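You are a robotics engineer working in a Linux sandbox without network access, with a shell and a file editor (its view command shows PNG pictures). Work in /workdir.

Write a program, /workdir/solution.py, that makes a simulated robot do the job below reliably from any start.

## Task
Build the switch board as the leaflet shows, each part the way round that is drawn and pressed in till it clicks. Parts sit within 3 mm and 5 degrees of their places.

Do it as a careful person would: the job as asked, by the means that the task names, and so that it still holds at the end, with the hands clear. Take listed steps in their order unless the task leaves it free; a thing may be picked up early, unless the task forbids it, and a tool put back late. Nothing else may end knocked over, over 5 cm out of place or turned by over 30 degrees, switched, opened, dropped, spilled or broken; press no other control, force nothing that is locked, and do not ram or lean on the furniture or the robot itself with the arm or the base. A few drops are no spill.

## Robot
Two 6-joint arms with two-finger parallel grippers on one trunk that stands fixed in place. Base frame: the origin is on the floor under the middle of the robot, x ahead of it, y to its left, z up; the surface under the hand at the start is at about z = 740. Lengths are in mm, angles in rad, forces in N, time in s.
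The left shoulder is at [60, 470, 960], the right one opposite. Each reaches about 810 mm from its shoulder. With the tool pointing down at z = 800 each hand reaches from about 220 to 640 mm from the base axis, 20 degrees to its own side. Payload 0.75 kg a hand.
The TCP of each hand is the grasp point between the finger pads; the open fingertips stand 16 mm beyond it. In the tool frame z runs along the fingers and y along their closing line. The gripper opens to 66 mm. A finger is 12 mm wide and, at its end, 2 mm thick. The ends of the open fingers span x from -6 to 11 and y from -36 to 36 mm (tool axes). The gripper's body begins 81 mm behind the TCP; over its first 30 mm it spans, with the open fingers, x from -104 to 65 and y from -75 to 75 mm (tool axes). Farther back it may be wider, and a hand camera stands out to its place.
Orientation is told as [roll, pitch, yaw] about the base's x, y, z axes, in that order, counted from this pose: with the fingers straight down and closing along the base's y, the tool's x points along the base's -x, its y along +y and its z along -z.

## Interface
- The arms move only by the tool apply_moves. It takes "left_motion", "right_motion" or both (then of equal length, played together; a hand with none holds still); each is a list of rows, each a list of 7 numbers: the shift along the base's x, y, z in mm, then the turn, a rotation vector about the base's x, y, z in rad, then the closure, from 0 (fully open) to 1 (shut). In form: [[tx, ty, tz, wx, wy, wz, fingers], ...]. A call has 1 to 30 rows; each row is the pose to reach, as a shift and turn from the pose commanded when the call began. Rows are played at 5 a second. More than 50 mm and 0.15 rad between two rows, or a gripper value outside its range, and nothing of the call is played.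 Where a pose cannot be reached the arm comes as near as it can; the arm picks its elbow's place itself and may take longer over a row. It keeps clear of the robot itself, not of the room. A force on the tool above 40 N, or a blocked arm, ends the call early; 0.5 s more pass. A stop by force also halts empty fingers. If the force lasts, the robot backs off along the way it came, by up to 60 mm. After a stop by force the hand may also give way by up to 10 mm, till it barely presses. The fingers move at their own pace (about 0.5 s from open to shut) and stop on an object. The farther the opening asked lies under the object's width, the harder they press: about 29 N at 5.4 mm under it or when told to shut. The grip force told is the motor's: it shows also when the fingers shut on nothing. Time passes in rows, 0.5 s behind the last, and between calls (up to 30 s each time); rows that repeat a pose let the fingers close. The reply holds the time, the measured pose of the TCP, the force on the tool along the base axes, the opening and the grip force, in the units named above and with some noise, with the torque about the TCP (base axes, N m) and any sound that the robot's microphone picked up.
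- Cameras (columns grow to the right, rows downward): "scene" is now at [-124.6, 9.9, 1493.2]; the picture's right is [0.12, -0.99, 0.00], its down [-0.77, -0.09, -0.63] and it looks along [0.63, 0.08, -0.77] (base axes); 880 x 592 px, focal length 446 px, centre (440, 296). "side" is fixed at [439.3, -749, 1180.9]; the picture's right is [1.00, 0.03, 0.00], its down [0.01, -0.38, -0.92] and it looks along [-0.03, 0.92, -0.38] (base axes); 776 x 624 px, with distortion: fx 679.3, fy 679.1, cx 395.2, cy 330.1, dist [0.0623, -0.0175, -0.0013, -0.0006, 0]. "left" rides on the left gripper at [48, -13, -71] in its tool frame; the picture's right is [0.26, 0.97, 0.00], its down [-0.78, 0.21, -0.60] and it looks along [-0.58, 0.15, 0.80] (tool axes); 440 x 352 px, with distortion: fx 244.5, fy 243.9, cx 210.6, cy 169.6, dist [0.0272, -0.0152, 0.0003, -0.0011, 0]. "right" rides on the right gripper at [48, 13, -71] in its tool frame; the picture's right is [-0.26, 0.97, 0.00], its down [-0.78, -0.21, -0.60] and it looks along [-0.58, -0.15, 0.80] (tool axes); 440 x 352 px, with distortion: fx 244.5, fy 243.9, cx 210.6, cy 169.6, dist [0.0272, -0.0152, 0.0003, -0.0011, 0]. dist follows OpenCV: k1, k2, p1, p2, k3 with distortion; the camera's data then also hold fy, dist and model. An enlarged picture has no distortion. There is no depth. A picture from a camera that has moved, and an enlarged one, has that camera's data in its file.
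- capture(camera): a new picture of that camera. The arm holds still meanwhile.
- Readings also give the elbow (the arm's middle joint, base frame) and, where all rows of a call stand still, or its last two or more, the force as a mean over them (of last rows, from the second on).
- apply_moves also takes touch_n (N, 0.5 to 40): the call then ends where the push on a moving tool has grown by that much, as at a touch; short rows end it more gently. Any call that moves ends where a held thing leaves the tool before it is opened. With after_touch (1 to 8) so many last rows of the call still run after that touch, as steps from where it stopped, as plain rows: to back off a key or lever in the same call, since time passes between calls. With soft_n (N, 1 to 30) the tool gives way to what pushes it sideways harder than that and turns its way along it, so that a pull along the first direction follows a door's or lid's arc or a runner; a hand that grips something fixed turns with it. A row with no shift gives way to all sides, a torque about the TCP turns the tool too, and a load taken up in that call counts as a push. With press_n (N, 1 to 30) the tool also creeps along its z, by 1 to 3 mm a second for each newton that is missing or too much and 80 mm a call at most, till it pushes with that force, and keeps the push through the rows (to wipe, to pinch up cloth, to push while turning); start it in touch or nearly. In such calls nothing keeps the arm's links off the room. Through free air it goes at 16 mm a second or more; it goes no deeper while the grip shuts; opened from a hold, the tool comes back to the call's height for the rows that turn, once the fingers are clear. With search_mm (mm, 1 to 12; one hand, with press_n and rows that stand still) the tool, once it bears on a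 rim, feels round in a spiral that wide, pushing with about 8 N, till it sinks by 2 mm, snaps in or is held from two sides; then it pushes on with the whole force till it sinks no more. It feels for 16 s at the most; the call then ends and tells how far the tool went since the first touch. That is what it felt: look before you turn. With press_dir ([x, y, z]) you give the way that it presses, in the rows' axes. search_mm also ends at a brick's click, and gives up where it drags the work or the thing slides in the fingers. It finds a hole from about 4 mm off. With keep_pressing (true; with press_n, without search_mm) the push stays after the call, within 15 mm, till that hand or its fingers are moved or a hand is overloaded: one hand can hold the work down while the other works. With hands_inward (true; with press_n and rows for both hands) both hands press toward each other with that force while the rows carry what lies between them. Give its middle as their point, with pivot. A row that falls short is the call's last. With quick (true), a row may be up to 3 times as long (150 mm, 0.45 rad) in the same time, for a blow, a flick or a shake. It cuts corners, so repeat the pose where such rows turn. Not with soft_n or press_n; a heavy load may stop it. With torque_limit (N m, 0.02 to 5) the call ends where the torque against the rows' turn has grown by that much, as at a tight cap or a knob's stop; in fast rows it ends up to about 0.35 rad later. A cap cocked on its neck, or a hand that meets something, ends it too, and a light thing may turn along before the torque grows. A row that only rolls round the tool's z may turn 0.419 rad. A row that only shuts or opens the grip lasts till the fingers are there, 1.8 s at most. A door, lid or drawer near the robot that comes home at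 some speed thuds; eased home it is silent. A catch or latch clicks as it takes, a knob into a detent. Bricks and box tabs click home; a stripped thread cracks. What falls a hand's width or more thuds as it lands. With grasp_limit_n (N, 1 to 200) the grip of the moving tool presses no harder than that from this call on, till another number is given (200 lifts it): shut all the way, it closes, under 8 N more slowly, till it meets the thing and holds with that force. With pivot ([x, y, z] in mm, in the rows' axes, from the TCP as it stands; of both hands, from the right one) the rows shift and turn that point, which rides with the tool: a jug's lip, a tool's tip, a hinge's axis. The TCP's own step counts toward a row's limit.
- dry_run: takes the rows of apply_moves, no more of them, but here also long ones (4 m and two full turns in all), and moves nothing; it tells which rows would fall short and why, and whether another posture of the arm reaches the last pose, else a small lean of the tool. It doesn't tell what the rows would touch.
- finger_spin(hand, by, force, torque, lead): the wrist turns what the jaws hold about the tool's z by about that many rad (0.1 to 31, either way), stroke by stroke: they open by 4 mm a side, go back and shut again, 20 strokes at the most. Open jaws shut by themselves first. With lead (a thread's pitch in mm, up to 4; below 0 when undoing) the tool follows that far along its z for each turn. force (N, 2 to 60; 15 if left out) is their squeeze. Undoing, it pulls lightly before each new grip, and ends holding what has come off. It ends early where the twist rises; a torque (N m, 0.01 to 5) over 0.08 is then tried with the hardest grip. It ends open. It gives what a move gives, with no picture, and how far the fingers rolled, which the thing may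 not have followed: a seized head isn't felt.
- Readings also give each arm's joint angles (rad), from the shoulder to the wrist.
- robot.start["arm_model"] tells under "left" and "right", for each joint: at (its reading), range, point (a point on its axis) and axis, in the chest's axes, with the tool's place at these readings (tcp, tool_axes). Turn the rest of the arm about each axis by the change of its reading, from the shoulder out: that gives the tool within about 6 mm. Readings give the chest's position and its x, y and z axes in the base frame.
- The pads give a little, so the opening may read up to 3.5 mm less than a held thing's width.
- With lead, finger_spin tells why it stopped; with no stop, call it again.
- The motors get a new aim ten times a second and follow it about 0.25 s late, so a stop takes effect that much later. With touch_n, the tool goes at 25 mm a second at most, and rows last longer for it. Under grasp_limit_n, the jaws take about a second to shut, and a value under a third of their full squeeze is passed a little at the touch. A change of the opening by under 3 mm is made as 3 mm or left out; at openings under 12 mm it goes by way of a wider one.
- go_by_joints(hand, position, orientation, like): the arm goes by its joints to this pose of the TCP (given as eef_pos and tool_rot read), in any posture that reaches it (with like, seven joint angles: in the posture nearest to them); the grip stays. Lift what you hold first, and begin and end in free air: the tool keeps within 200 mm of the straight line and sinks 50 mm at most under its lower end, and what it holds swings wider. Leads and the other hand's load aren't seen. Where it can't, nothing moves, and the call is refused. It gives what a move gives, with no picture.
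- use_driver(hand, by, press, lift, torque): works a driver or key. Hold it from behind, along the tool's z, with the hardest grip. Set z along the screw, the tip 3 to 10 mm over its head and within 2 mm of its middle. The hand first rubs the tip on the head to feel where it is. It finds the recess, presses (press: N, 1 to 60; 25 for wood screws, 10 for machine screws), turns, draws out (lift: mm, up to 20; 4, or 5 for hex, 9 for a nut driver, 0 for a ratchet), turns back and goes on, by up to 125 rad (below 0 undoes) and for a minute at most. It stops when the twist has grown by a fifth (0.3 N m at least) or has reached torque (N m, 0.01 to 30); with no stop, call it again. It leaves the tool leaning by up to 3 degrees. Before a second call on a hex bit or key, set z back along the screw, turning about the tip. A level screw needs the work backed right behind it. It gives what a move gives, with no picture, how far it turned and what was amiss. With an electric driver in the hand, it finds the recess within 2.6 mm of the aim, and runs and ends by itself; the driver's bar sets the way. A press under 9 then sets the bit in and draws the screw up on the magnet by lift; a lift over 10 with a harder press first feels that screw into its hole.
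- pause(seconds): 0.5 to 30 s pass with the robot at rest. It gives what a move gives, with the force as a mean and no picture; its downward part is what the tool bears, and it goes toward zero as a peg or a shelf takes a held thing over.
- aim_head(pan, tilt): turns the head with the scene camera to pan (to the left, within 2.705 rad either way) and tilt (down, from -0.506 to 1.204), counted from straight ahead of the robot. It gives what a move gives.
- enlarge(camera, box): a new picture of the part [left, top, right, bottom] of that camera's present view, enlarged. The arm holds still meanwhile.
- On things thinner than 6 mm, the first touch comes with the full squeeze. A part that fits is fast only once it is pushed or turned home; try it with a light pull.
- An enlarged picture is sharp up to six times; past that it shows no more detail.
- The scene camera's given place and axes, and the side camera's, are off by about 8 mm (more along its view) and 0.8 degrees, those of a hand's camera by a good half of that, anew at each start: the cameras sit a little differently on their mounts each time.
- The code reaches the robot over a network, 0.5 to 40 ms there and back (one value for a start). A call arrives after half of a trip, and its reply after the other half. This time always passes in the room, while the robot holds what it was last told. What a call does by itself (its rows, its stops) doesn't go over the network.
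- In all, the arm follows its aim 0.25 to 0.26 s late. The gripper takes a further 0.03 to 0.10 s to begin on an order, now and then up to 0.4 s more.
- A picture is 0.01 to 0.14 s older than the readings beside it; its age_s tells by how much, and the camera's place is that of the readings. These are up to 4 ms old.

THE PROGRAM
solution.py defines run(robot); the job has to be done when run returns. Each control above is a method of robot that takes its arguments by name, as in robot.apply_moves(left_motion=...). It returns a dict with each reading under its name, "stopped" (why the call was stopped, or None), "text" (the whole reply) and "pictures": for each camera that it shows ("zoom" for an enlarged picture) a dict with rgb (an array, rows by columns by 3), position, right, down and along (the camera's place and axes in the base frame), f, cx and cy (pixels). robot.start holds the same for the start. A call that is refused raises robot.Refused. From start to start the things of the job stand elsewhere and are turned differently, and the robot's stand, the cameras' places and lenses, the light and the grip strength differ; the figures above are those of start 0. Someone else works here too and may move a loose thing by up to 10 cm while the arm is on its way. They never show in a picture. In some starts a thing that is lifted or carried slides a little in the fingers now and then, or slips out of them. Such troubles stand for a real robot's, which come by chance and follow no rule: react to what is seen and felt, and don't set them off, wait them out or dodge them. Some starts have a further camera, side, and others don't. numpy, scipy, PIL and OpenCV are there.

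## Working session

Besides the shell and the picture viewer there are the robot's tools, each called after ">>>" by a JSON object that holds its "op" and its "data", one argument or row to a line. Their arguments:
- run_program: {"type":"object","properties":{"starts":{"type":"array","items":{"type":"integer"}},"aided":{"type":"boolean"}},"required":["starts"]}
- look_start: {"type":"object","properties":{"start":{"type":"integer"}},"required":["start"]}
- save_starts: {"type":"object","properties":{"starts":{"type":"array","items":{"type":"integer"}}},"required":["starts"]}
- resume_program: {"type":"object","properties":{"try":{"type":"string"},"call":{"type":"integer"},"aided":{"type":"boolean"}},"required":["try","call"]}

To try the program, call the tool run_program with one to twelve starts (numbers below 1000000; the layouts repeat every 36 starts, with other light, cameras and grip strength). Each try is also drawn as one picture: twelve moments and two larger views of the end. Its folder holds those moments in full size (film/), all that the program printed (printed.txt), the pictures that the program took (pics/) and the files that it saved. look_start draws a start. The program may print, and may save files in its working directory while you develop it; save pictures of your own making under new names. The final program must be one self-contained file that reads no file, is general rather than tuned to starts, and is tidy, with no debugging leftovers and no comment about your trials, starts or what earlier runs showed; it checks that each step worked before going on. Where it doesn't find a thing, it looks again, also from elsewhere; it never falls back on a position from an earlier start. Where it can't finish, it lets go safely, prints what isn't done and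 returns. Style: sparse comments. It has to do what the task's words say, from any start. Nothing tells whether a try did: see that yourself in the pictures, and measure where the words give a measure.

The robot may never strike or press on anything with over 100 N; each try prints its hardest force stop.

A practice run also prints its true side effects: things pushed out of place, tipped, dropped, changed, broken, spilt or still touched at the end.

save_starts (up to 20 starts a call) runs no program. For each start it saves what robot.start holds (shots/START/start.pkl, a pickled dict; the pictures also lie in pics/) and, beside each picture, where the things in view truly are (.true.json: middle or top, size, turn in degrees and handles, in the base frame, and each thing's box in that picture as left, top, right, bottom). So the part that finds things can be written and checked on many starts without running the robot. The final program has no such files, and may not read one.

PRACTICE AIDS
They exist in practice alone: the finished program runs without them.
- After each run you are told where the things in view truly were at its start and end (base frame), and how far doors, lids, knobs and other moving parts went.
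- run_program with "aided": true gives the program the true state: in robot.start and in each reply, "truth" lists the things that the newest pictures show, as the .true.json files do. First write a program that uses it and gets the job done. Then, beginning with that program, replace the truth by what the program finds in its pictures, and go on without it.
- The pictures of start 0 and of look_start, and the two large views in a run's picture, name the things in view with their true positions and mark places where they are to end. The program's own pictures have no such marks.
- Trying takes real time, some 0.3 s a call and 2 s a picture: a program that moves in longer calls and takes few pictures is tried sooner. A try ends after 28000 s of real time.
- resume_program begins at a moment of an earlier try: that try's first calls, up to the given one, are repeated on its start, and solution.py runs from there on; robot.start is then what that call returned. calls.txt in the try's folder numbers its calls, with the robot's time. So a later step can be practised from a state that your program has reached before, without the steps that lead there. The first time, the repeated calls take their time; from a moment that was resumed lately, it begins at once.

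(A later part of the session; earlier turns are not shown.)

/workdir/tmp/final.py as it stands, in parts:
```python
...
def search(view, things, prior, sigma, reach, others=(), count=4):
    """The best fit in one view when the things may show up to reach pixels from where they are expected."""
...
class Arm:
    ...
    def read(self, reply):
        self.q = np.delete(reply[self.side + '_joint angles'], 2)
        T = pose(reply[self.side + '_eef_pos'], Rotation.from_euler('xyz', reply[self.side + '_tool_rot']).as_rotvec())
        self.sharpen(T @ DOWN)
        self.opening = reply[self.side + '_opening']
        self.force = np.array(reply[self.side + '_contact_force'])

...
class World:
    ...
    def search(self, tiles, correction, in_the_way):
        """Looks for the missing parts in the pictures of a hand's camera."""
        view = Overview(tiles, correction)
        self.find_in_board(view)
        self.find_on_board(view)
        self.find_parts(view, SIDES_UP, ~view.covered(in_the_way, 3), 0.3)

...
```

```bash
cd /workdir; ls runs/035_start142 runs/035_start142/film; ls runs/035_start142/pics | wc -l; ls runs/035_start142/pics | tail -5; head -c 1200 runs/035_start142/calls.txt; echo; grep -c . runs/035_start142/calls.txt; grep -n -i "heard\|snap\|pop" runs/035_start142/calls.txt | head -5
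```

```text
runs/035_start142:
calls.txt
film
film.png
pics
printed.txt
solution.py

runs/035_start142/film:
00_0s.png
01_74s.png
02_136s.png
03_231s.png
04_363s.png
05_561s.png
06_894s.png
07_1106s.png
08_1362s.png
09_1627s.png
10_1908s.png
11_2294s.png
400
975_zoom.png
994_zoom.json
994_zoom.png
998_zoom.json
998_zoom.png
1 4.4 s apply_moves
2 8.0 s apply_moves
3 9.1 s aim_head
4 9.1 s capture
5 9.2 s enlarge
6 9.2 s enlarge
7 9.3 s enlarge
8 9.3 s enlarge
9 9.3 s enlarge
10 9.4 s enlarge
11 9.4 s enlarge
12 9.5 s enlarge
13 44.6 s apply_moves
14 44.6 s enlarge
15 45.1 s enlarge
16 49.9 s apply_moves
17 49.9 s enlarge
18 56.6 s apply_moves
19 56.7 s enlarge
20 63.5 s apply_moves
21 68.6 s apply_moves
22 68.7 s enlarge
23 69.0 s enlarge
24 73.7 s apply_moves
25 73.8 s enlarge
26 74.1 s enlarge
27 80.7 s apply_moves
28 80.8 s enlarge
29 88.0 s apply_moves
30 88.0 s enlarge
31 90.4 s apply_moves
32 91.3 s apply_moves
33 92.3 s apply_moves
34 93.2 s apply_moves
35 94.2 s apply_moves
36 95.1 s apply_moves
37 96.2 s apply_moves
38 98.0 s apply_moves
39 102.8 s apply_moves
40 102.8 s enlarge
41 103.1 s enlarge
42 106.1 s apply_moves
43 107.0 s apply_moves
44 108.0 s apply_moves
45 108.9 s apply_moves
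46 109.9 s apply_moves
47 110.8 s apply_moves
48 111.8 s apply_moves
49 112.7 s apply_moves
50 114.6 s apply_moves
51 122.0 s apply_moves
52 128.6 s apply_moves
53 128.7 s enlarge
54 131.1 s apply_moves
55 132.1 s apply_moves
56 133.0 s apply_moves
57 133.9 s apply_moves
58 134.9 s apply_moves
59 135.8 s apply
1472
```

View /workdir/runs/035_start142/film.png

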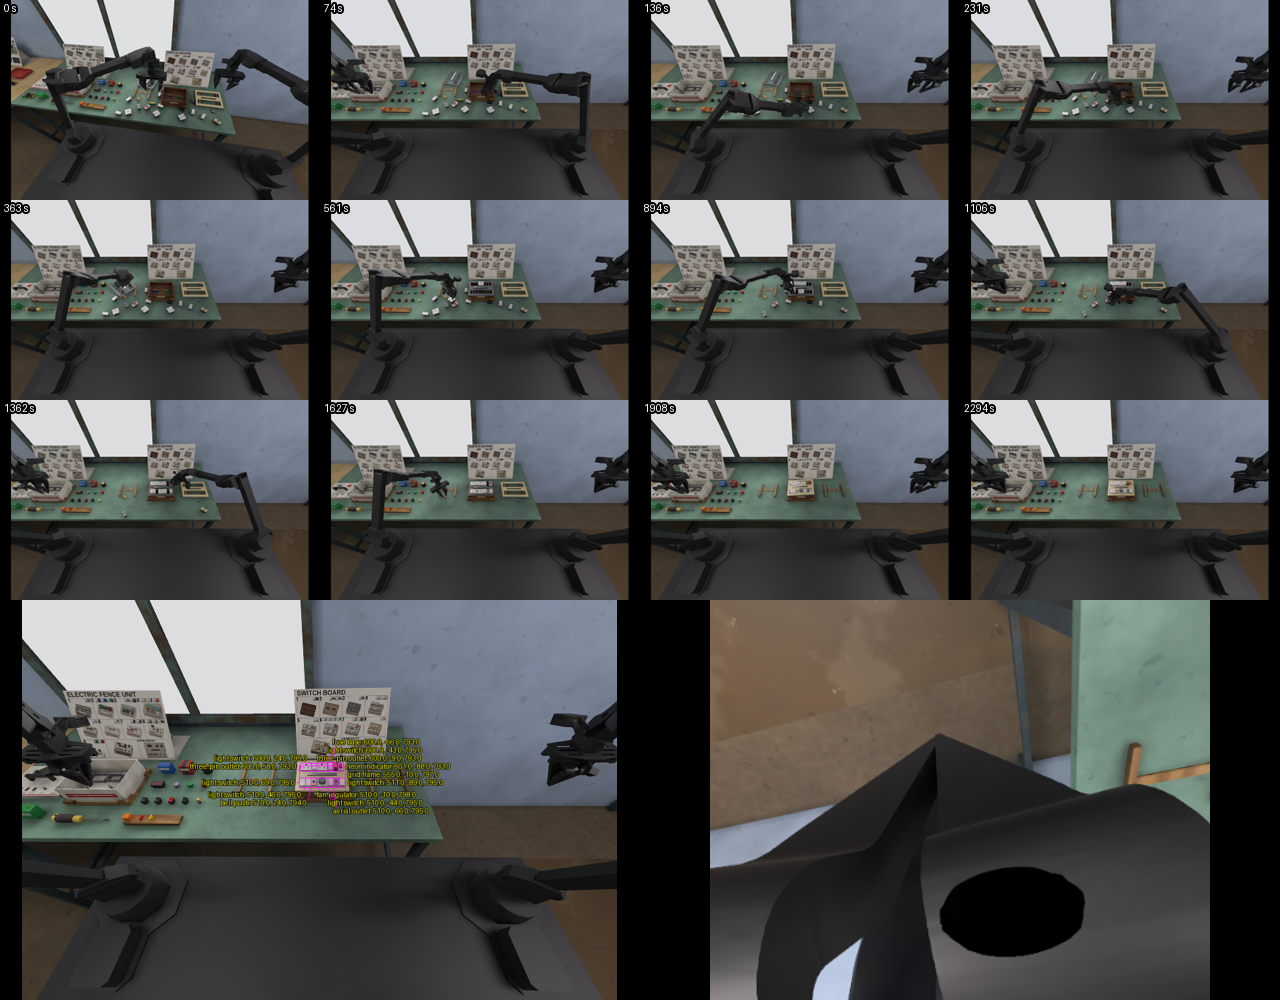

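```bash
cd /workdir && cat > an82.py <<'E'
import sys,glob,os,cv2,numpy as np,re
run=sys.argv[1]; n=int(sys.argv[2]); skip=int(sys.argv[3]) if sys.argv[3:] else 0
fs=sorted(glob.glob(f'runs/{run}/pics/*.png'),key=lambda f:int(os.path.basename(f).split('_')[0]))
print([os.path.basename(f).split('_')[0] for f in fs[-70:]])
times={int(l.split()[0]):l.split()[1] for l in open(f'runs/{run}/calls.txt')}
fs=fs[len(fs)-n-skip:len(fs)-skip]
ims=[]
for f in fs:
    im=cv2.resize(cv2.imread(f),(330,264)); k=int(os.path.basename(f).split('_')[0])
    cv2.putText(im,f'{k} t{times.get(k)}',(4,16),0,.5,(0,255,255),1); ims.append(im)
while len(ims)%5: ims.append(ims[0]*0)
cv2.imwrite('tmp/m.png',np.vstack([np.hstack(ims[i:i+5]) for i in range(0,len(ims),5)]))
E
python3 an82.py 035_start142 20; python3 -c "
import cv2;print(cv2.imread('runs/035_start142/film/11_2294s.png').shape)"
```

```text
['931', '932', '933', '934', '935', '937', '946', '947', '960', '972', '973', '975', '994', '998', '1018', '1028', '1029', '1032', '1042', '1045', '1058', '1063', '1082', '1094', '1095', '1107', '1117', '1118', '1120', '1129', '1134', '1152', '1153', '1163', '1164', '1166', '1175', '1179', '1199', '1210', '1211', '1213', '1223', '1227', '1244', '1259', '1275', '1276', '1277', '1278', '1279', '1280', '1281', '1282', '1283', '1286', '1296', '1297', '1299', '1305', '1309', '1331', '1356', '1379', '1406', '1431', '1455', '1481', '1504', '1518']
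(400, 640, 3)
```

View /workdir/tmp/m.png

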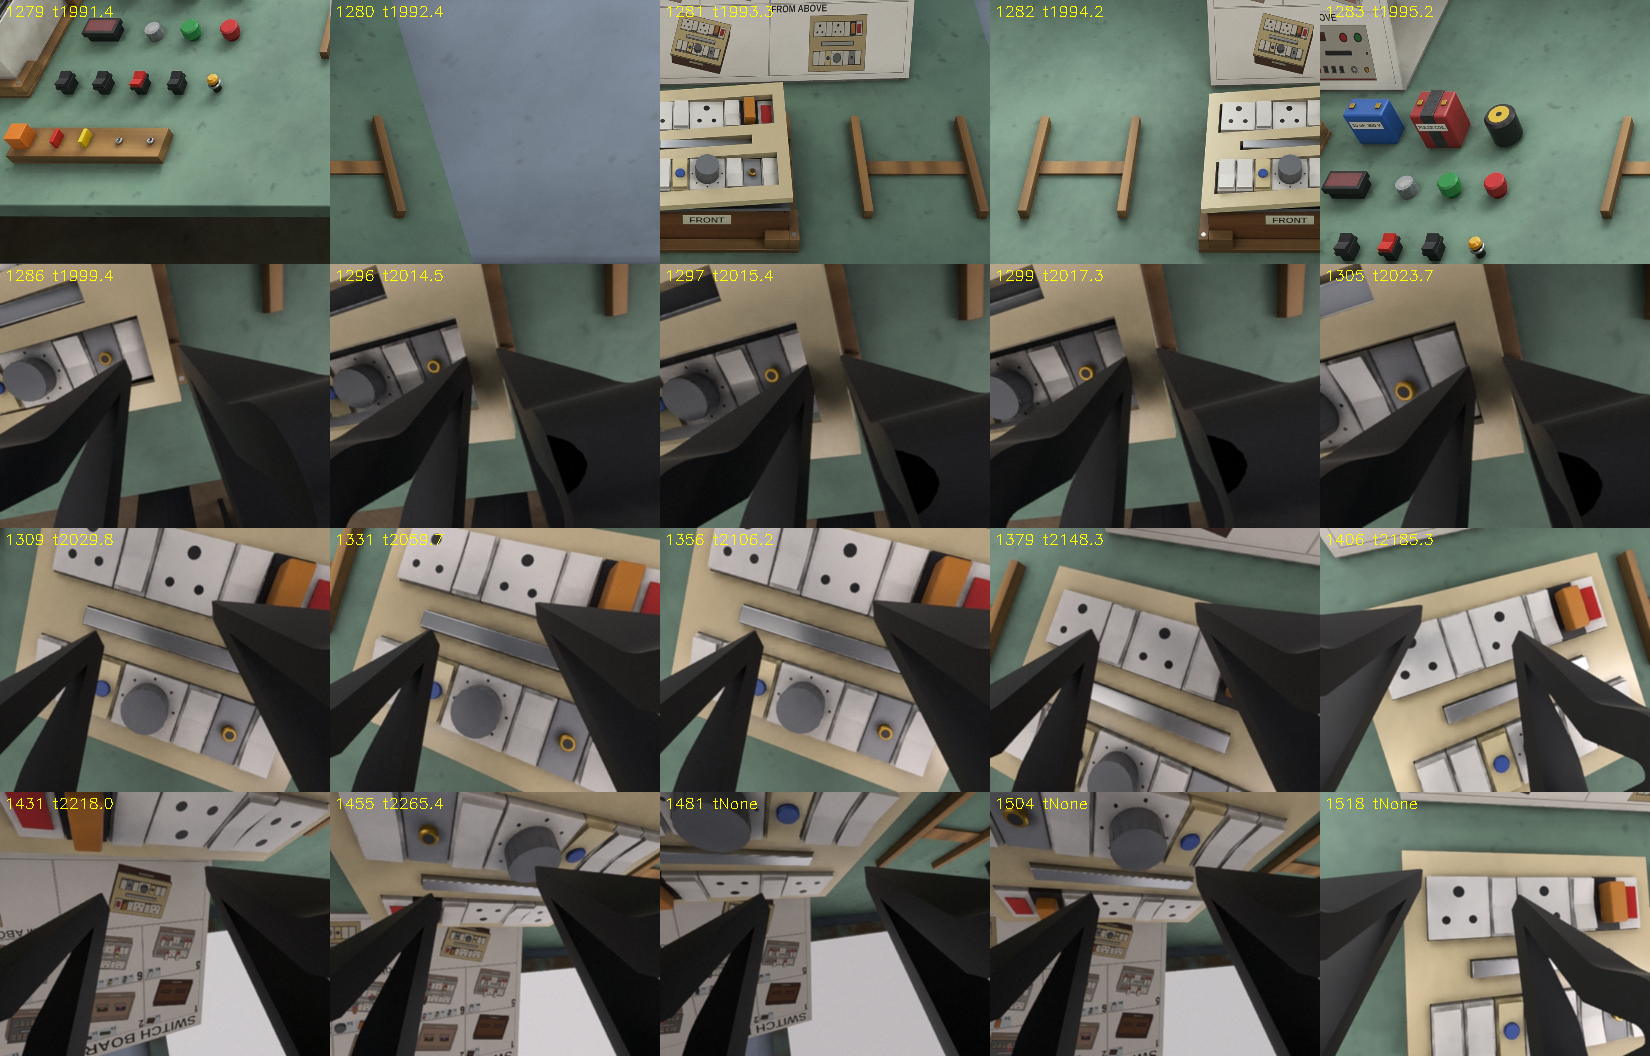

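```bash
cd /workdir && for r in 022 023 024 027 028 030 034; do for d in runs/${r}_start*; do s=${d##*start}; python3 brief.py $r $s 2>/dev/null | grep " cover " | sed "s/^/$r.$s /" | sed 's/!not done.*//' | cut -c1-190; done; done
```

```text
022.37 1315 cover R w19 t48 s162,24 |z8.7 P15 P15 P15
022.37 1429 cover L w15 t0 s57,65 !lies [507.8 143. 809.4 4.1 0.1 -0.] |z7.9 P15 snap21 
022.39 1664 cover R w44 t-30 s117,42 |z9.6 P30 snap24 
022.40 2148 cover R w19 t55 s135,96 pop0 |z11.6 snap |z9.8 |z12. (held 0.63 [0.8, -0.0, -3.1, -0.3, 7.5, 0.2]) |z13.7 |z9.3 P30 snap18 
022.43 1444 cover R w19 t15 s199,51 |z10.5 P0 snap24 
022.47 1454 cover R w19 t55 s163,37 |z10. (held 0.32 [1.3, 0.1, 1.0, -0.5, 3.2, 0.7]) |z7.5 P15 snap24 
022.48 1690 cover R w19 t-30 s145,36 |z9. P30 P40 snap27 
022.58 1838 cover R w44 t-40 s75,24 |z11.2 |z9.5 P40 snap24 
023.67 2730 cover R w19 t-48 s88,22 |z12. P30
023.67 2784 cover L w15 t-30 s48,43 !lies [607.9 98. 814.5 -1.3 0.2 179.8] (held 0.66 [-0.0, -0.0, 0.1, 3.3, 4.9, 0.1]) |z11.9 |z8.1 P30 snap24 
023.68 1690 cover R w19 t-30 s144,34 |z8. P30 snap24 
023.70 2051 cover R w44 t-40 s73,19 |z9.6 P40 snap21 
023.82 3013 cover R w19 t-48 s94,29 |z9.3 P40 snap24 
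023.85 2610 cover R w19 t-40 s104,47 |z10.7 P40 snap24 
023.96 1616 cover R w19 t-15 s39,42 stage
023.96 1664 cover L w15 t-40 s59,38 |z13.9 P30
023.96 1732 cover L w15 t-30 s72,70 !lies [615.2 134. 822.4 0.5 -2. -179.4] |z13.7 pop |z20. |z17.2 (held 0.61 [-0.1, 0.1, 0.5, -0.6, -3.1, -0.2]) |z18.9 pop snap pop snap2.5 |z11.5 |z14.1 (
023.96 1935 cover L w19 t-30 s212,55 |z17.6 |z18.3 |z18.8 |z15.8 |z15.6 |z14.8 |z11.3 |z21.2 !SETBACK the cover does not go in pop P30 P30 !STOP stopped in row 4 (left hand): the force on th
024.102 2106 cover R w19 t-48 s90,24 |z11.9 P40 snap24 
024.51 1315 cover R w44 t-15 s46,106 stage
024.51 1365 cover L w19 t-15 s59,44 |z9.5 P0 snap21 
024.52 1459 cover R w19 t-30 s177,34 |z9. P15 snap24 
024.53 1466 cover R w19 t-40 s179,50 |z12.6 |z13.6 (held 0.71 [-1.0, 0.1, 0.4, -0.0, -2.7, -0.1]) |z12.7 |z13.4 |z11.2 |z14.5 |z6.5 P15 snap21 
024.54 1588 cover R w19 t-48 s130,30 |z12.1 P15 snap27 
024.56 1796 cover R w19 t-40 s146,81 (held 0.78 [-0.9, 0.1, 0.5, -0.4, -3.4, 0.1]) |z7.4 P40 P55 P30 !SETBACK the cover does not click
024.56 1934 cover R w19 t-40 s76,81 !lies [551.9 -3.3 811.5 -4.2 0. 0.4] !SETBACK the fingers missed the cover
024.56 1960 cover R w15 t-15 s54,66 !lies [553.4 -2.6 811.5 -4.2 0.1 0.5] pop (held 0.76 [-0.8, 0.2, 1.5, -4.5, -11.8, -0.6]) (held 0.55 [-0.2, 0.0, -0.3, -0.5, 2.8, -0.5]) |z14.4 |z13.6 |z1
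024.81 1457 cover R w19 t-30 s179,36 |z12.4 |z11.4 P15 snap24 
027.57 1702 cover R w44 t-40 s70,18 |z11.8 (held 0.81 [-0.8, 0.1, -0.2, 0.0, -3.1, -0.3]) |z5.4 P44 snap27 
027.59 1507 cover R w19 t-15 s50,132 stage
027.59 1548 cover L w15 t15 s54,92
027.59 1561 cover L w15 t15 s61,93 |z8.7 P15 snap24 
027.61 1608 cover R w19 t-30 s178,36 |z8.8 P15 snap15 
027.62 1567 cover R w19 t-15 s59,101 stage
027.62 1606 cover L w44 t-40 s44,84 |z8.7 P15 snap24 
027.63 1597 cover R w44 t-40 s107,24 |z11.8 |z10.3 (held 0.72 [-0.4, 0.1, -0.4, -0.5, -2.6, 0.1]) |z8.1 P48 P30 P30 snap24 
027.64 1618 cover R w19 t-40 s152,86 |z8.9 P40 snap21 
027.65 1931 cover R w19 t-40 s140,48 |z12.7 (held 0.67 [-0.1, 0.1, 0.5, -0.0, -3.0, 0.1]) |z12.6 |z11.8 |z10. P40 P30 P30 !SETBACK the cover does not click
027.65 2112 cover L w15 t-30 s52,60 !lies [537.9 39. 811.5 4.3 0.1 -0.4] |z9.4 P30 snap24 
027.72 1467 cover R w19 t-48 s130,29 |z12.3 P15 snap27 
028.103 1689 cover R w19 t-48 s86,21 |z11.2 |z8. P30 pop24 snap P55 snap24 
028.118 2040 cover R w19 t-40 s98,20 |z8.2 P40 snap24 
028.121 1751 cover R w19 t-40 s103,47 |z11.4 P40 snap24 
028.132 1738 cover R w19 t-15 s46,159 stage
028.132 1776 cover L w19 t-40 s25,97
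028.132 1788 cover L w19 t-40 s29,97 |z7.1 P30 snap24 
028.138 1738 cover R w19 t-48 s88,23 |z13.5 P40 snap30 
028.69 1534 cover R w19 t-30 s143,35 |z9.3 P30 snap24 
028.71 1486 cover R w44 t-40 s71,19 (held 0.74 [-0.4, 0.1, 0.8, -0.2, -3.6, -0.3]) |z6.4 P40 snap24 
030.73 1311 cover R w19 t-30 s174,33 |z12.5 P15 snap27 
030.74 1769 cover R w19 t0 s147,28 |z9.8 P30 snap !STOP stopped in row 3 (right hand): the force on the tool passed its limit  
030.75 1794 cover R w44 t-40 s115,59 |z12. |z11.7 |z11.8 |z12.2 (held 0.71 [-0.5, 0.0, -0.4, -0.2, -3.3, 0.5]) |z11.7 |z10.1 P30 P30 snap24 
030.77 1732 cover R w44 t-40 s120,33 |z6.4 P44 snap27 
030.79 1461 cover R w19 t-15 s202,53 |z6.6 P0 snap24 
030.80 1489 cover R w19 t-15 s57,144 stage
030.80 1528 cover L w44 t-30 s58,83
030.80 1540 cover L w44 t-30 s65,83 |z10.2 P15 snap24 
034.83 1377 cover R w19 t-30 s177,37 |z11.3 P15
034.83 1436 cover L w15 t15 s97,94 !lies [520. 152.7 813.7 1.6 0.4 -179.9] |z8.2 P15 snap24 
034.84 1800 cover R w19 t-30 s145,37 |z9. P30 snap24 
034.87 1339 cover R w44 t-15 s45,132 stage
034.87 1393 cover L w19 t-15 s61,44
034.87 1406 cover L w19 t-15 s68,44 |z11.4 |z11.2 P0 P15 P0 !SETBACK the cover does not click
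034.87 1531 cover L w19 t-30 s61,56 !lies [492.3 216.9 810.2 -4.2 -0. 0.6] |z8.6 P0 snap21 
034.88 1561 cover R w19 t-30 s176,33 |z9.3 P15 snap12 
034.89 1466 cover R w19 t-40 s180,51 !SETBACK stopped in row 6 (right hand): the held thing left the tool; the co
034.89 1496 cover R w19 t30 s173,28 !lies [544.2 -189. 776.3 1. 1.4 0.9]
034.89 1509 cover R w19 t30 s158,28 |z9.2 |z9.6 (held 0.55 [-0.4, -0.1, -1.2, -0.1, -5.9, 0.1]) |z8. (held 0.49 [3.1, -0.1, -0.4, 1.3, -1.6, -0.3]) |z28.5 |z10.7 P15
034.89 1621 cover L w15 t-15 s78,92 !lies [520.8 86.9 810. 4.3 0. -0.6] |z9.1 P15 snap24 
034.90 1581 cover R w19 t-48 s131,30 |z11.1 |z11.1 P15 snap27 
034.91 1428 cover R w19 t-30 s179,37 |z12.1 |z12.5 P15 snap27 
034.92 1846 cover R w19 t-30 s149,64 |z8.5 P48 snap24 
034.93 1717 cover R w44 t-40 s71,19 |z8. P48 snap21 
034.94 1733 cover R w44 t-40 s76,24 |z8.8 P40 snap24 
```

```bash
cd /workdir && cat seg.sh; grep -n "def insert" -A34 src/job.py | cut -c1-260; awk '/cover/{f=1} f' runs/034_start83/printed.txt | tail -60 | cut -c1-170
```

```text
# sh seg.sh RUN START from to
awk "/$3/,/$4/" runs/$1_start$2/printed.txt | grep -v "${5:-sink\|locate\|push [048] \|push 12\|push 2.5}" | cut -c1-130 | sed 's/  */ /g'
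292:    def insert(self, step):
293-        TAG[0] = 'insert'  # DEV
294-        carry, arm = self.carry, self.carry.arm
295-        seat, step.presses, depth = carry.goal, (), max(1.5, step.entry - 10)
296-        vantage = self.vantage(self.holding_at(raised(seat, depth)), carry.thing.shape, seat, step.entry + 12 - depth)
297-        self.bring(raised(seat, depth), vantage + 14)
298-        for tap, (along, across) in enumerate(SEARCH_PATTERN):
299-            low = depth + max(self.lowest_hold(raised(carry.goal, depth)), 0)
300-            if low > max(step.entry - 2.5, step.release + 1.5):
301-                raise Setback(f'the {step.kind} has shifted too far in the fingers')
302-            arm.move(self.holding_at(raised(seat, depth), vantage), 5)
303-            seat = self.fit_board(carry.goal)
304-            if depth + vantage > step.entry + 18:
305-                arm.move(self.holding_at(raised(seat, depth), step.entry + 12 - depth), 5)
306-            sideways = unit(arm.tool[:3, 1] * (1, 1, 0))
307-            meant = inv(seat) @ self.holding_at(raised(seat, depth)) @ carry.held
308-            goal = seat[:3, 3] + along * np.cross(sideways, Z) + across * sideways + low * Z
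309-            arrived = self.feel_in(goal, seat[2, 3] + step.entry)
310-            self.fit_held(0 if arrived else 0.4)
311-            there = inv(seat) @ arm.tool @ carry.held
312-            highest = there[2, 3] + np.abs(there - meant)[2, :2] @ np.minimum(carry.thing.shape.high[:2], 22)
313-            print('  there', (along, across), deg(twist(there)), 'low', round(low, 1), arrived)  # DEV
314-            leeway = np.interp(step.entry - highest, (0.5, 1.5, 3, 13), (1.3 + 0.3 * tap, 3, 3, 8))
315-            if norm(there[:2, 3]) < leeway and highest < max(step.entry - 1.5, low + 1.5 + 0.3 * tap * arrived):
316-                self.let_go()
317-                carry.thing.T = raised(carry.goal, 2)
318-                return
319-            arm.lift(depth + vantage + 10 - there[2, 3], 5)
320-        raise Setback(f'the {step.kind} does not go in')
321-
322-    def press(self, step, thing):
323-        """Pushes a part that stands in its place with the fingertips, harder and harder, till it clicks."""
324-        TAG[0] = 'press'  # DEV
325-        seat, clicks = self.seat(step), self.robot.clicks
326-        arm, tool, opening = plan_press(self.arms, Terrain(self.world, thing), step, seat)
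STEP cover [0. 0.]
CARRY cover right cost 1.86 w 19 tilt -30 tip 0 [78. 68. -1.] spare 177,37 FINAL t 1377.8
locate right 0.92 257 11 [-0.  -0.6  0.1] [ 0.2 -0.1  0. ]
 fit cover 0.92 [ 0.   0.2 -0.4 -0.2  0.1 -0. ]
 at grip [-1.   0.4 -0.3 -0.4  0.  -0.2]
 opening 17.8 of 19
locate right 0.45 191 11 [-0.3 -0.1 -2.4] [ 0.9 -0.6 -0.3]
  held 0.66 [-0.5  0.  -0.2  0.1  0.1  0. ] open 17.8
  board 0.61 207 [ 0.5 -0.1  0.2  0.4 -0.1  0.3]
   sink [-0.2  0.8 12.1]
   sink [0.3 0.4 9.2]
   sink [0.1 0.2 7.1]
   sink [-0.8 -0.2  3. ]
   sink [-0.7  0.2  1. ]
   sink [-0.7  0.1 -0.5]
  held 0.63 [-0.7  0.1 -0.2  0.1 -0.1 -0. ] open 17.8
  there (0, 0) [ 0.9 -0.9 11.3 -0.4  0.2 -0.5] low 11.9 True
  let go 10
 press left tilt 15 spare 82
locate left 0.43 368 10 [ 0.2 -0.6 -0.2] [ 0.2  0.3 -0.3]
 fit cover 0.53 [ 0.9  0.7  9.  -0.2  1.  -0.1]
CARRY cover left cost 0.84 w 15 tilt 15 tip 0 [45. 98. -2.] spare 97,94 FINAL t 1436.0
 lies [ 520.   152.7  813.7    1.6    0.4 -179.9]
locate left 0.75 84 10 [ 0.7 -0.4  0.2] [ 0.1 -0.4 -0.2]
 fit cover 0.66 [ 0.9 -1.4  1.5  0.  -0.6 -0.1]
 at grip [ 0.3  0.4 -0.4 -0.3 -0.3 -0.4]
 opening 14.2 of 15.3
locate left 0.62 122 10 [ 0.2 -0.5 -0.3] [ 0.1 -0.1 -0. ]
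  held 0.43 [ 0.3 -0.4  0.9 -0.1  0.1 -0.3] open 14.2
  board 0.73 149 [-0.1  0.2  0.5 -0.1  0.2  0.1]
   sink [-0.3 -0.7  8.7]
   sink [ 0.1 -0.9  5.8]
   sink [-0.5  0.   3.2]
   sink [-0.4  1.1  1. ]
   sink [-0.3  0.6 -0.3]
   sink [-0.   0.3 -1.4]
   sink [ 0.1  0.4 -3.8]
  held 0.55 [-0.  -0.4  1.2  0.1  0.4 -0.3] open 14.2
  there (0, 0) [0.3 0.2 8.2 0.1 0.2 0.4] low 9.2 True
  let go 10.0
 press left tilt 15 spare 83
locate left 0.55 359 10 [ 0.2  0.4 -0. ] [ 0.1  0.4 -0.1]
 fit cover 0.74 [ 0.  -0.6 -0.5 -0.1 -0.   0. ]
  push 4 [-0.2 -0.2  1.5  0.1  0.2 -0. ] [ 14.  -10.6   1.4]
  push 8 [-0.   0.   1.7 -0.   0.   0.1] [ 8.8 -6.  15.8]
  push 12 [-0.3  0.3  1.8  0.2  0.4 -0. ] [-5.8  6.6 13.3]
  push 15 [-0.2  0.3  1.8  0.2  0.3 -0. ] [-5.4  5.4 15.9]
  push 18 [-0.1  0.6  2.   0.3  0.3 -0.1] [-8.4  6.1 18.7]
  push 21 [-0.1  0.6  2.   0.3  0.4 -0.1] [-3.5  2.6 21.4]
    heard: snap
  push 24 [-0.1  0.7  1.1  0.3  0.5 -0. ] [-2.1  1.4 23.4]
                                                                                                                                                                          
MB 369 cpu 187 t 1497.4
not done: [] 0
All parts have clicked in.
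```

```bash
cd /workdir && cat > an83.py <<'E'
import glob,re
for r in ('022','023','024','027','028','030','034'):
    for d in sorted(glob.glob(f'runs/{r}_start*')):
        L=open(d+'/printed.txt').read().splitlines()
        try: i=next(k for k,l in enumerate(L) if l.startswith('CARRY cover'))
        except StopIteration: continue
        L=L[i:]
        carry=there=None
        for k,l in enumerate(L):
            if l.startswith('CARRY cover'): carry=re.sub(r'CARRY cover (\w)\w+ cost \S+ w (\S+) tilt (\S+) tip \S+ (\[.*?\]).*',r'\1 w\2 t\3 \4',l)
            if l.startswith('  there'): there=l
            if l.startswith('  let go') and there:
                rest=L[k+1:k+40]
                fit=next((x for x in rest if x.startswith(' fit cover')),'')
                push=next((x for x in rest[:6] if x.startswith('  push 4')),'')
                m=re.search(r'\[(.*?)\]',push); h=float(m.group(1).split()[2]) if m else 99
                sq=lambda s:re.sub(r'\s+',' ',s)
                print('BAD' if h>4.5 else 'ok ',d[5:8]+'.'+d.split('start')[1],sq(carry),'|',sq(there[there.index('['):]),'|',sq(fit[10:]) if h>4.5 else '',h if h>4.5 else '')
                there=None
E
python3 an83.py | sort | cut -c1-170
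```

```text
BAD 022.37 r w19 t48 [-78. -15. 0.] | [ 1.1 -1.1 8.7 2.6 -0.9 0.2] low 8.0 True |  0.82 [-0.5 -2.3 5.4 4. 0. -0. ] 7.4
BAD 023.67 r w19 t-48 [78. 68. 0.] | [ 1.7 -1.4 12. -0.5 0.6 -0.4] low 12.2 True |  0.72 [ 2.1 -1.5 9.8 0.1 0.8 -0.4] 99
BAD 023.96 l w15 t-30 [45. 98. -1.] | [-1.8 -1.8 18.7 -0.1 -0.3 0.1] low 10.3 False |  0.83 [-0.1 -0. -0. -0.2 -0.4 0. ] 99
BAD 023.96 l w15 t-40 [45. 98. -0.] | [ 0.1 1.5 13.9 -0.6 0.5 -0.4] low 13.4 True |  0.59 [ 0.3 5.2 17.7 1.2 0.3 0.6] 99
BAD 024.56 r w19 t-40 [-78. -15. -0.] | [-0.4 2.3 7.4 -3.6 -0.9 0.4] low 7.6 True |  0.68 [-0.3 1.5 5.3 -4.3 -0.1 0.3] 9.0
BAD 027.63 r w44 t-40 [ 0. -16. -0.] | [-1.1 2.4 8.1 -3.7 -0.9 0. ] low 8.7 True |  0.71 [-1. 2.2 5.6 -4.1 0.1 -0.1] 8.3
BAD 027.65 r w19 t-40 [-78. -15. -0.] | [-0.4 -0.6 10. 0.8 -0.1 -0. ] low 9.6 True |  0.82 [-0.2 -1.7 5.4 4.2 0.2 -0.2] 8.2
BAD 030.75 r w44 t-40 [ 0. -16. -0.] | [-0.3 -2.1 10.1 1. 0.5 0.5] low 9.2 True |  0.67 [-0.3 -1.8 4.8 3.8 -0.2 -0.3] 9.1
BAD 034.83 r w19 t-30 [78. 68. -1.] | [ 0.9 -0.9 11.3 -0.4 0.2 -0.5] low 11.9 True |  0.53 [ 0.9 0.7 9. -0.2 1. -0.1] 99
BAD 034.87 l w19 t-15 [78. 0. -2.] | [ 0.3 1. 11.2 -0.1 -0.3 -0.6] low 10.2 True |  0.81 [ 0.1 1.2 5.5 -4. 0.1 -0.7] 7.2
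BAD 034.89 r w19 t30 [-78. -15. -1.] | [ 1.1 1.4 10.7 3.2 -0.8 -0.4] low 10.2 True |  0.7 [ 0.4 -6.1 5.3 4.3 0. -0.7] 99
ok  022.37 l w15 t0 [45. 98. -4.] | [-0.4 0.1 7.9 -0. -0.2 -0.3] low 8.7 True |  
ok  022.39 r w44 t-30 [ 0. -16. -1.] | [ 0.4 -0.3 9.6 0.2 -0.4 0.5] low 9.0 True |  
ok  022.40 r w19 t55 [-78. -15. 1.] | [ 0.2 -1.4 9.3 -0.6 -0.2 0.6] low 9.7 True |  
ok  022.43 r w19 t15 [78. 0. -2.] | [-0.7 -0.6 10.5 -0.3 0.3 -0. ] low 10.0 True |  
ok  022.47 r w19 t55 [-78. -15. 1.] | [-0.3 0.3 7.5 -1.9 -0.2 0.3] low 8.3 True |  
ok  022.48 r w19 t-30 [-78. -15. -1.] | [-0.2 1.7 9. -0.1 0.4 -0.1] low 8.7 True |  
ok  022.58 r w44 t-40 [ 0. -16. -0.] | [ 0.1 1. 9.5 0.8 -0.8 -0.1] low 9.4 True |  
ok  023.67 l w15 t-30 [45. 98. -1.] | [-0.1 0.9 8.1 0.2 -0.5 0.7] low 7.9 False |  
ok  023.68 r w19 t-30 [-78. -15. -1.] | [-0.2 -0.4 8. -0.2 0. -0.1] low 8.4 True |  
ok  023.70 r w44 t-40 [ 0. -16. -0.] | [ 0.1 0.1 9.6 -0.1 -0.3 -0.2] low 9.1 True |  
ok  023.82 r w19 t-48 [-78. -15. 0.] | [-0.7 0.4 9.3 0.7 -0.3 0.3] low 8.5 True |  
ok  023.85 r w19 t-40 [78. 68. -0.] | [ 0.1 -0.4 10.7 0.1 0.2 -0.2] low 11.4 True |  
ok  023.96 l w19 t-30 [78. 68. -1.] | [-2.3 0.7 21.2 1.5 2.1 0.1] low 8.2 False |  
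ok  024.102 r w19 t-48 [78. 68. 0.] | [-0.3 -0.7 11.9 0.3 -0.5 -0.2] low 11.1 True |  
ok  024.51 l w19 t-15 [78. 0. -2.] | [-0.1 -0.4 9.5 0.5 0.3 -0. ] low 9.5 True |  
ok  024.52 r w19 t-30 [-78. -15. -1.] | [-0.6 -0.1 9. -0.5 0. -0.2] low 9.8 True |  
ok  024.53 r w19 t-40 [-78. -15. -0.] | [-0.6 0.1 6.5 0.1 -0.2 0. ] low 6.7 True |  
ok  024.54 r w19 t-48 [78. 68. 0.] | [ 0.2 -0.2 12.1 0.3 0.1 -0.4] low 11.6 True |  
ok  024.56 r w15 t-15 [45. 98. -2.] | [ 0.9 0.7 13.5 -0.5 0.7 0. ] low 13.0 True |  
ok  024.81 r w19 t-30 [78. 68. -1.] | [-0.3 -0. 11.4 -1.5 1. -0.1] low 11.2 True |  
ok  027.57 r w44 t-40 [ 0. -16. -0.] | [-0.1 -0.1 5.4 -2.4 -0.8 -0.4] low 7.0 True |  
ok  027.59 l w15 t15 [45. 98. -2.] | [ 0. -0.6 8.7 -0.2 -0.3 0.3] low 9.1 True |  
ok  027.61 r w19 t-30 [-78. -15. -1.] | [-0.5 0. 8.8 -0.4 0.3 -0.3] low 8.1 True |  
ok  027.62 l w44 t-40 [ 0. -16. -0.] | [-0.9 -1.1 8.7 -0.3 -0.2 -0.1] low 8.3 True |  
ok  027.64 r w19 t-40 [-78. -15. -0.] | [-0.4 0.5 8.9 -0.1 0.2 -0.3] low 8.4 True |  
ok  027.65 l w15 t-30 [45. 98. -1.] | [-0.9 -1. 9.4 0.2 0. -0.1] low 10.0 True |  
ok  027.72 r w19 t-48 [78. 68. 0.] | [-0. -1. 12.3 -0.1 0.4 -0.1] low 12.3 True |  
ok  028.103 r w19 t-48 [78. 68. 0.] | [0.9 0.6 8. 1.1 1.3 0.2] low 12.1 True |  
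ok  028.118 r w19 t-40 [-78. -15. -0.] | [-0.2 1. 8.2 0.1 -0.2 0.3] low 7.8 True |  
ok  028.121 r w19 t-40 [78. 68. -0.] | [-0.1 -0.5 11.4 -0.2 0.5 -0. ] low 11.3 True |  
ok  028.132 l w19 t-40 [-78. 15. -0.] | [-0.9 1.1 7.1 -1.7 0.7 0. ] low 6.7 True |  
ok  028.138 r w19 t-48 [78. 68. 0.] | [-0.2 -0.3 13.5 -0.5 0.4 0.3] low 12.8 True |  
ok  028.69 r w19 t-30 [-78. -15. -1.] | [-0.5 -0.4 9.3 -0.2 -0.1 -0.2] low 9.5 True |  
ok  028.71 r w44 t-40 [ 0. -16. -0.] | [-0.6 2.3 6.4 -3.8 0.3 -0.2] low 7.7 True |  
ok  030.73 r w19 t-30 [78. 68. -1.] | [ 0.7 -0.5 12.5 0. -0.2 0.5] low 13.0 True |  
ok  030.74 r w19 t0 [78. 56. -4.] | [-0.6 -0.4 9.8 0. 0.1 0.1] low 9.7 True |  
ok  030.77 r w44 t-40 [ 0. -16. -0.] | [-0.5 0.4 6.4 -0.5 0.2 -0.1] low 6.6 True |  
ok  030.79 r w19 t-15 [78. 0. -2.] | [-0.5 0.1 6.6 -0.6 -0.3 0.1] low 8.1 True |  
ok  030.80 l w44 t-30 [ 0. -16. -1.] | [ 0.1 -0.9 10.2 -0.3 -0.1 0.4] low 10.4 True |  
ok  034.83 l w15 t15 [45. 98. -2.] | [0.3 0.2 8.2 0.1 0.2 0.4] low 9.2 True |  
ok  034.84 r w19 t-30 [-78. -15. -1.] | [-0.7 0.9 9. 0.2 -0. -0. ] low 9.0 True |  
ok  034.87 l w19 t-30 [-78. 15. -1.] | [-0.8 -0.4 8.6 1.7 -0.1 -0. ] low 7.8 True |  
ok  034.88 r w19 t-30 [-78. -15. -1.] | [-0.9 0.7 9.3 -0.2 0.1 0.1] low 9.3 True |  
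ok  034.89 l w15 t-15 [45. 98. -2.] | [-0.8 1.2 9.1 -0.7 -0.1 -0. ] low 8.6 True |  
ok  034.90 r w19 t-48 [78. 68. 0.] | [ 0.3 -0.5 11.1 0.7 0.7 0.6] low 11.0 True |  
ok  034.91 r w19 t-30 [78. 68. -1.] | [ 0.4 -1.3 12.5 -1.3 1.3 0.7] low 12.2 True |  
ok  034.92 r w19 t-30 [-78. -15. -1.] | [ 0. 1.7 8.5 -0. -0.1 -0.2] low 9.2 True |  
ok  034.93 r w44 t-40 [ 0. -16. -0.] | [-0.7 -0.7 8. -0.8 -0.2 -0.1] low 8.9 True |  
ok  034.94 r w44 t-40 [ 0. -16. -0.] | [ 0.2 -1. 8.8 -0.7 0.1 0.1] low 9.0 True |  
```

```bash
cd /workdir && python3 an82.py 035_start146 60 >/dev/null; python3 - <<'E'
import cv2
m=cv2.imread('/workdir/tmp/m.png'); h=m.shape[0]//2
import numpy as np
cv2.imwrite('/workdir/tmp/m.png',cv2.resize(np.hstack([m[:h],m[h:]]),None,fx=.55,fy=.55,interpolation=cv2.INTER_AREA))
E
```

```text
(no output)
```

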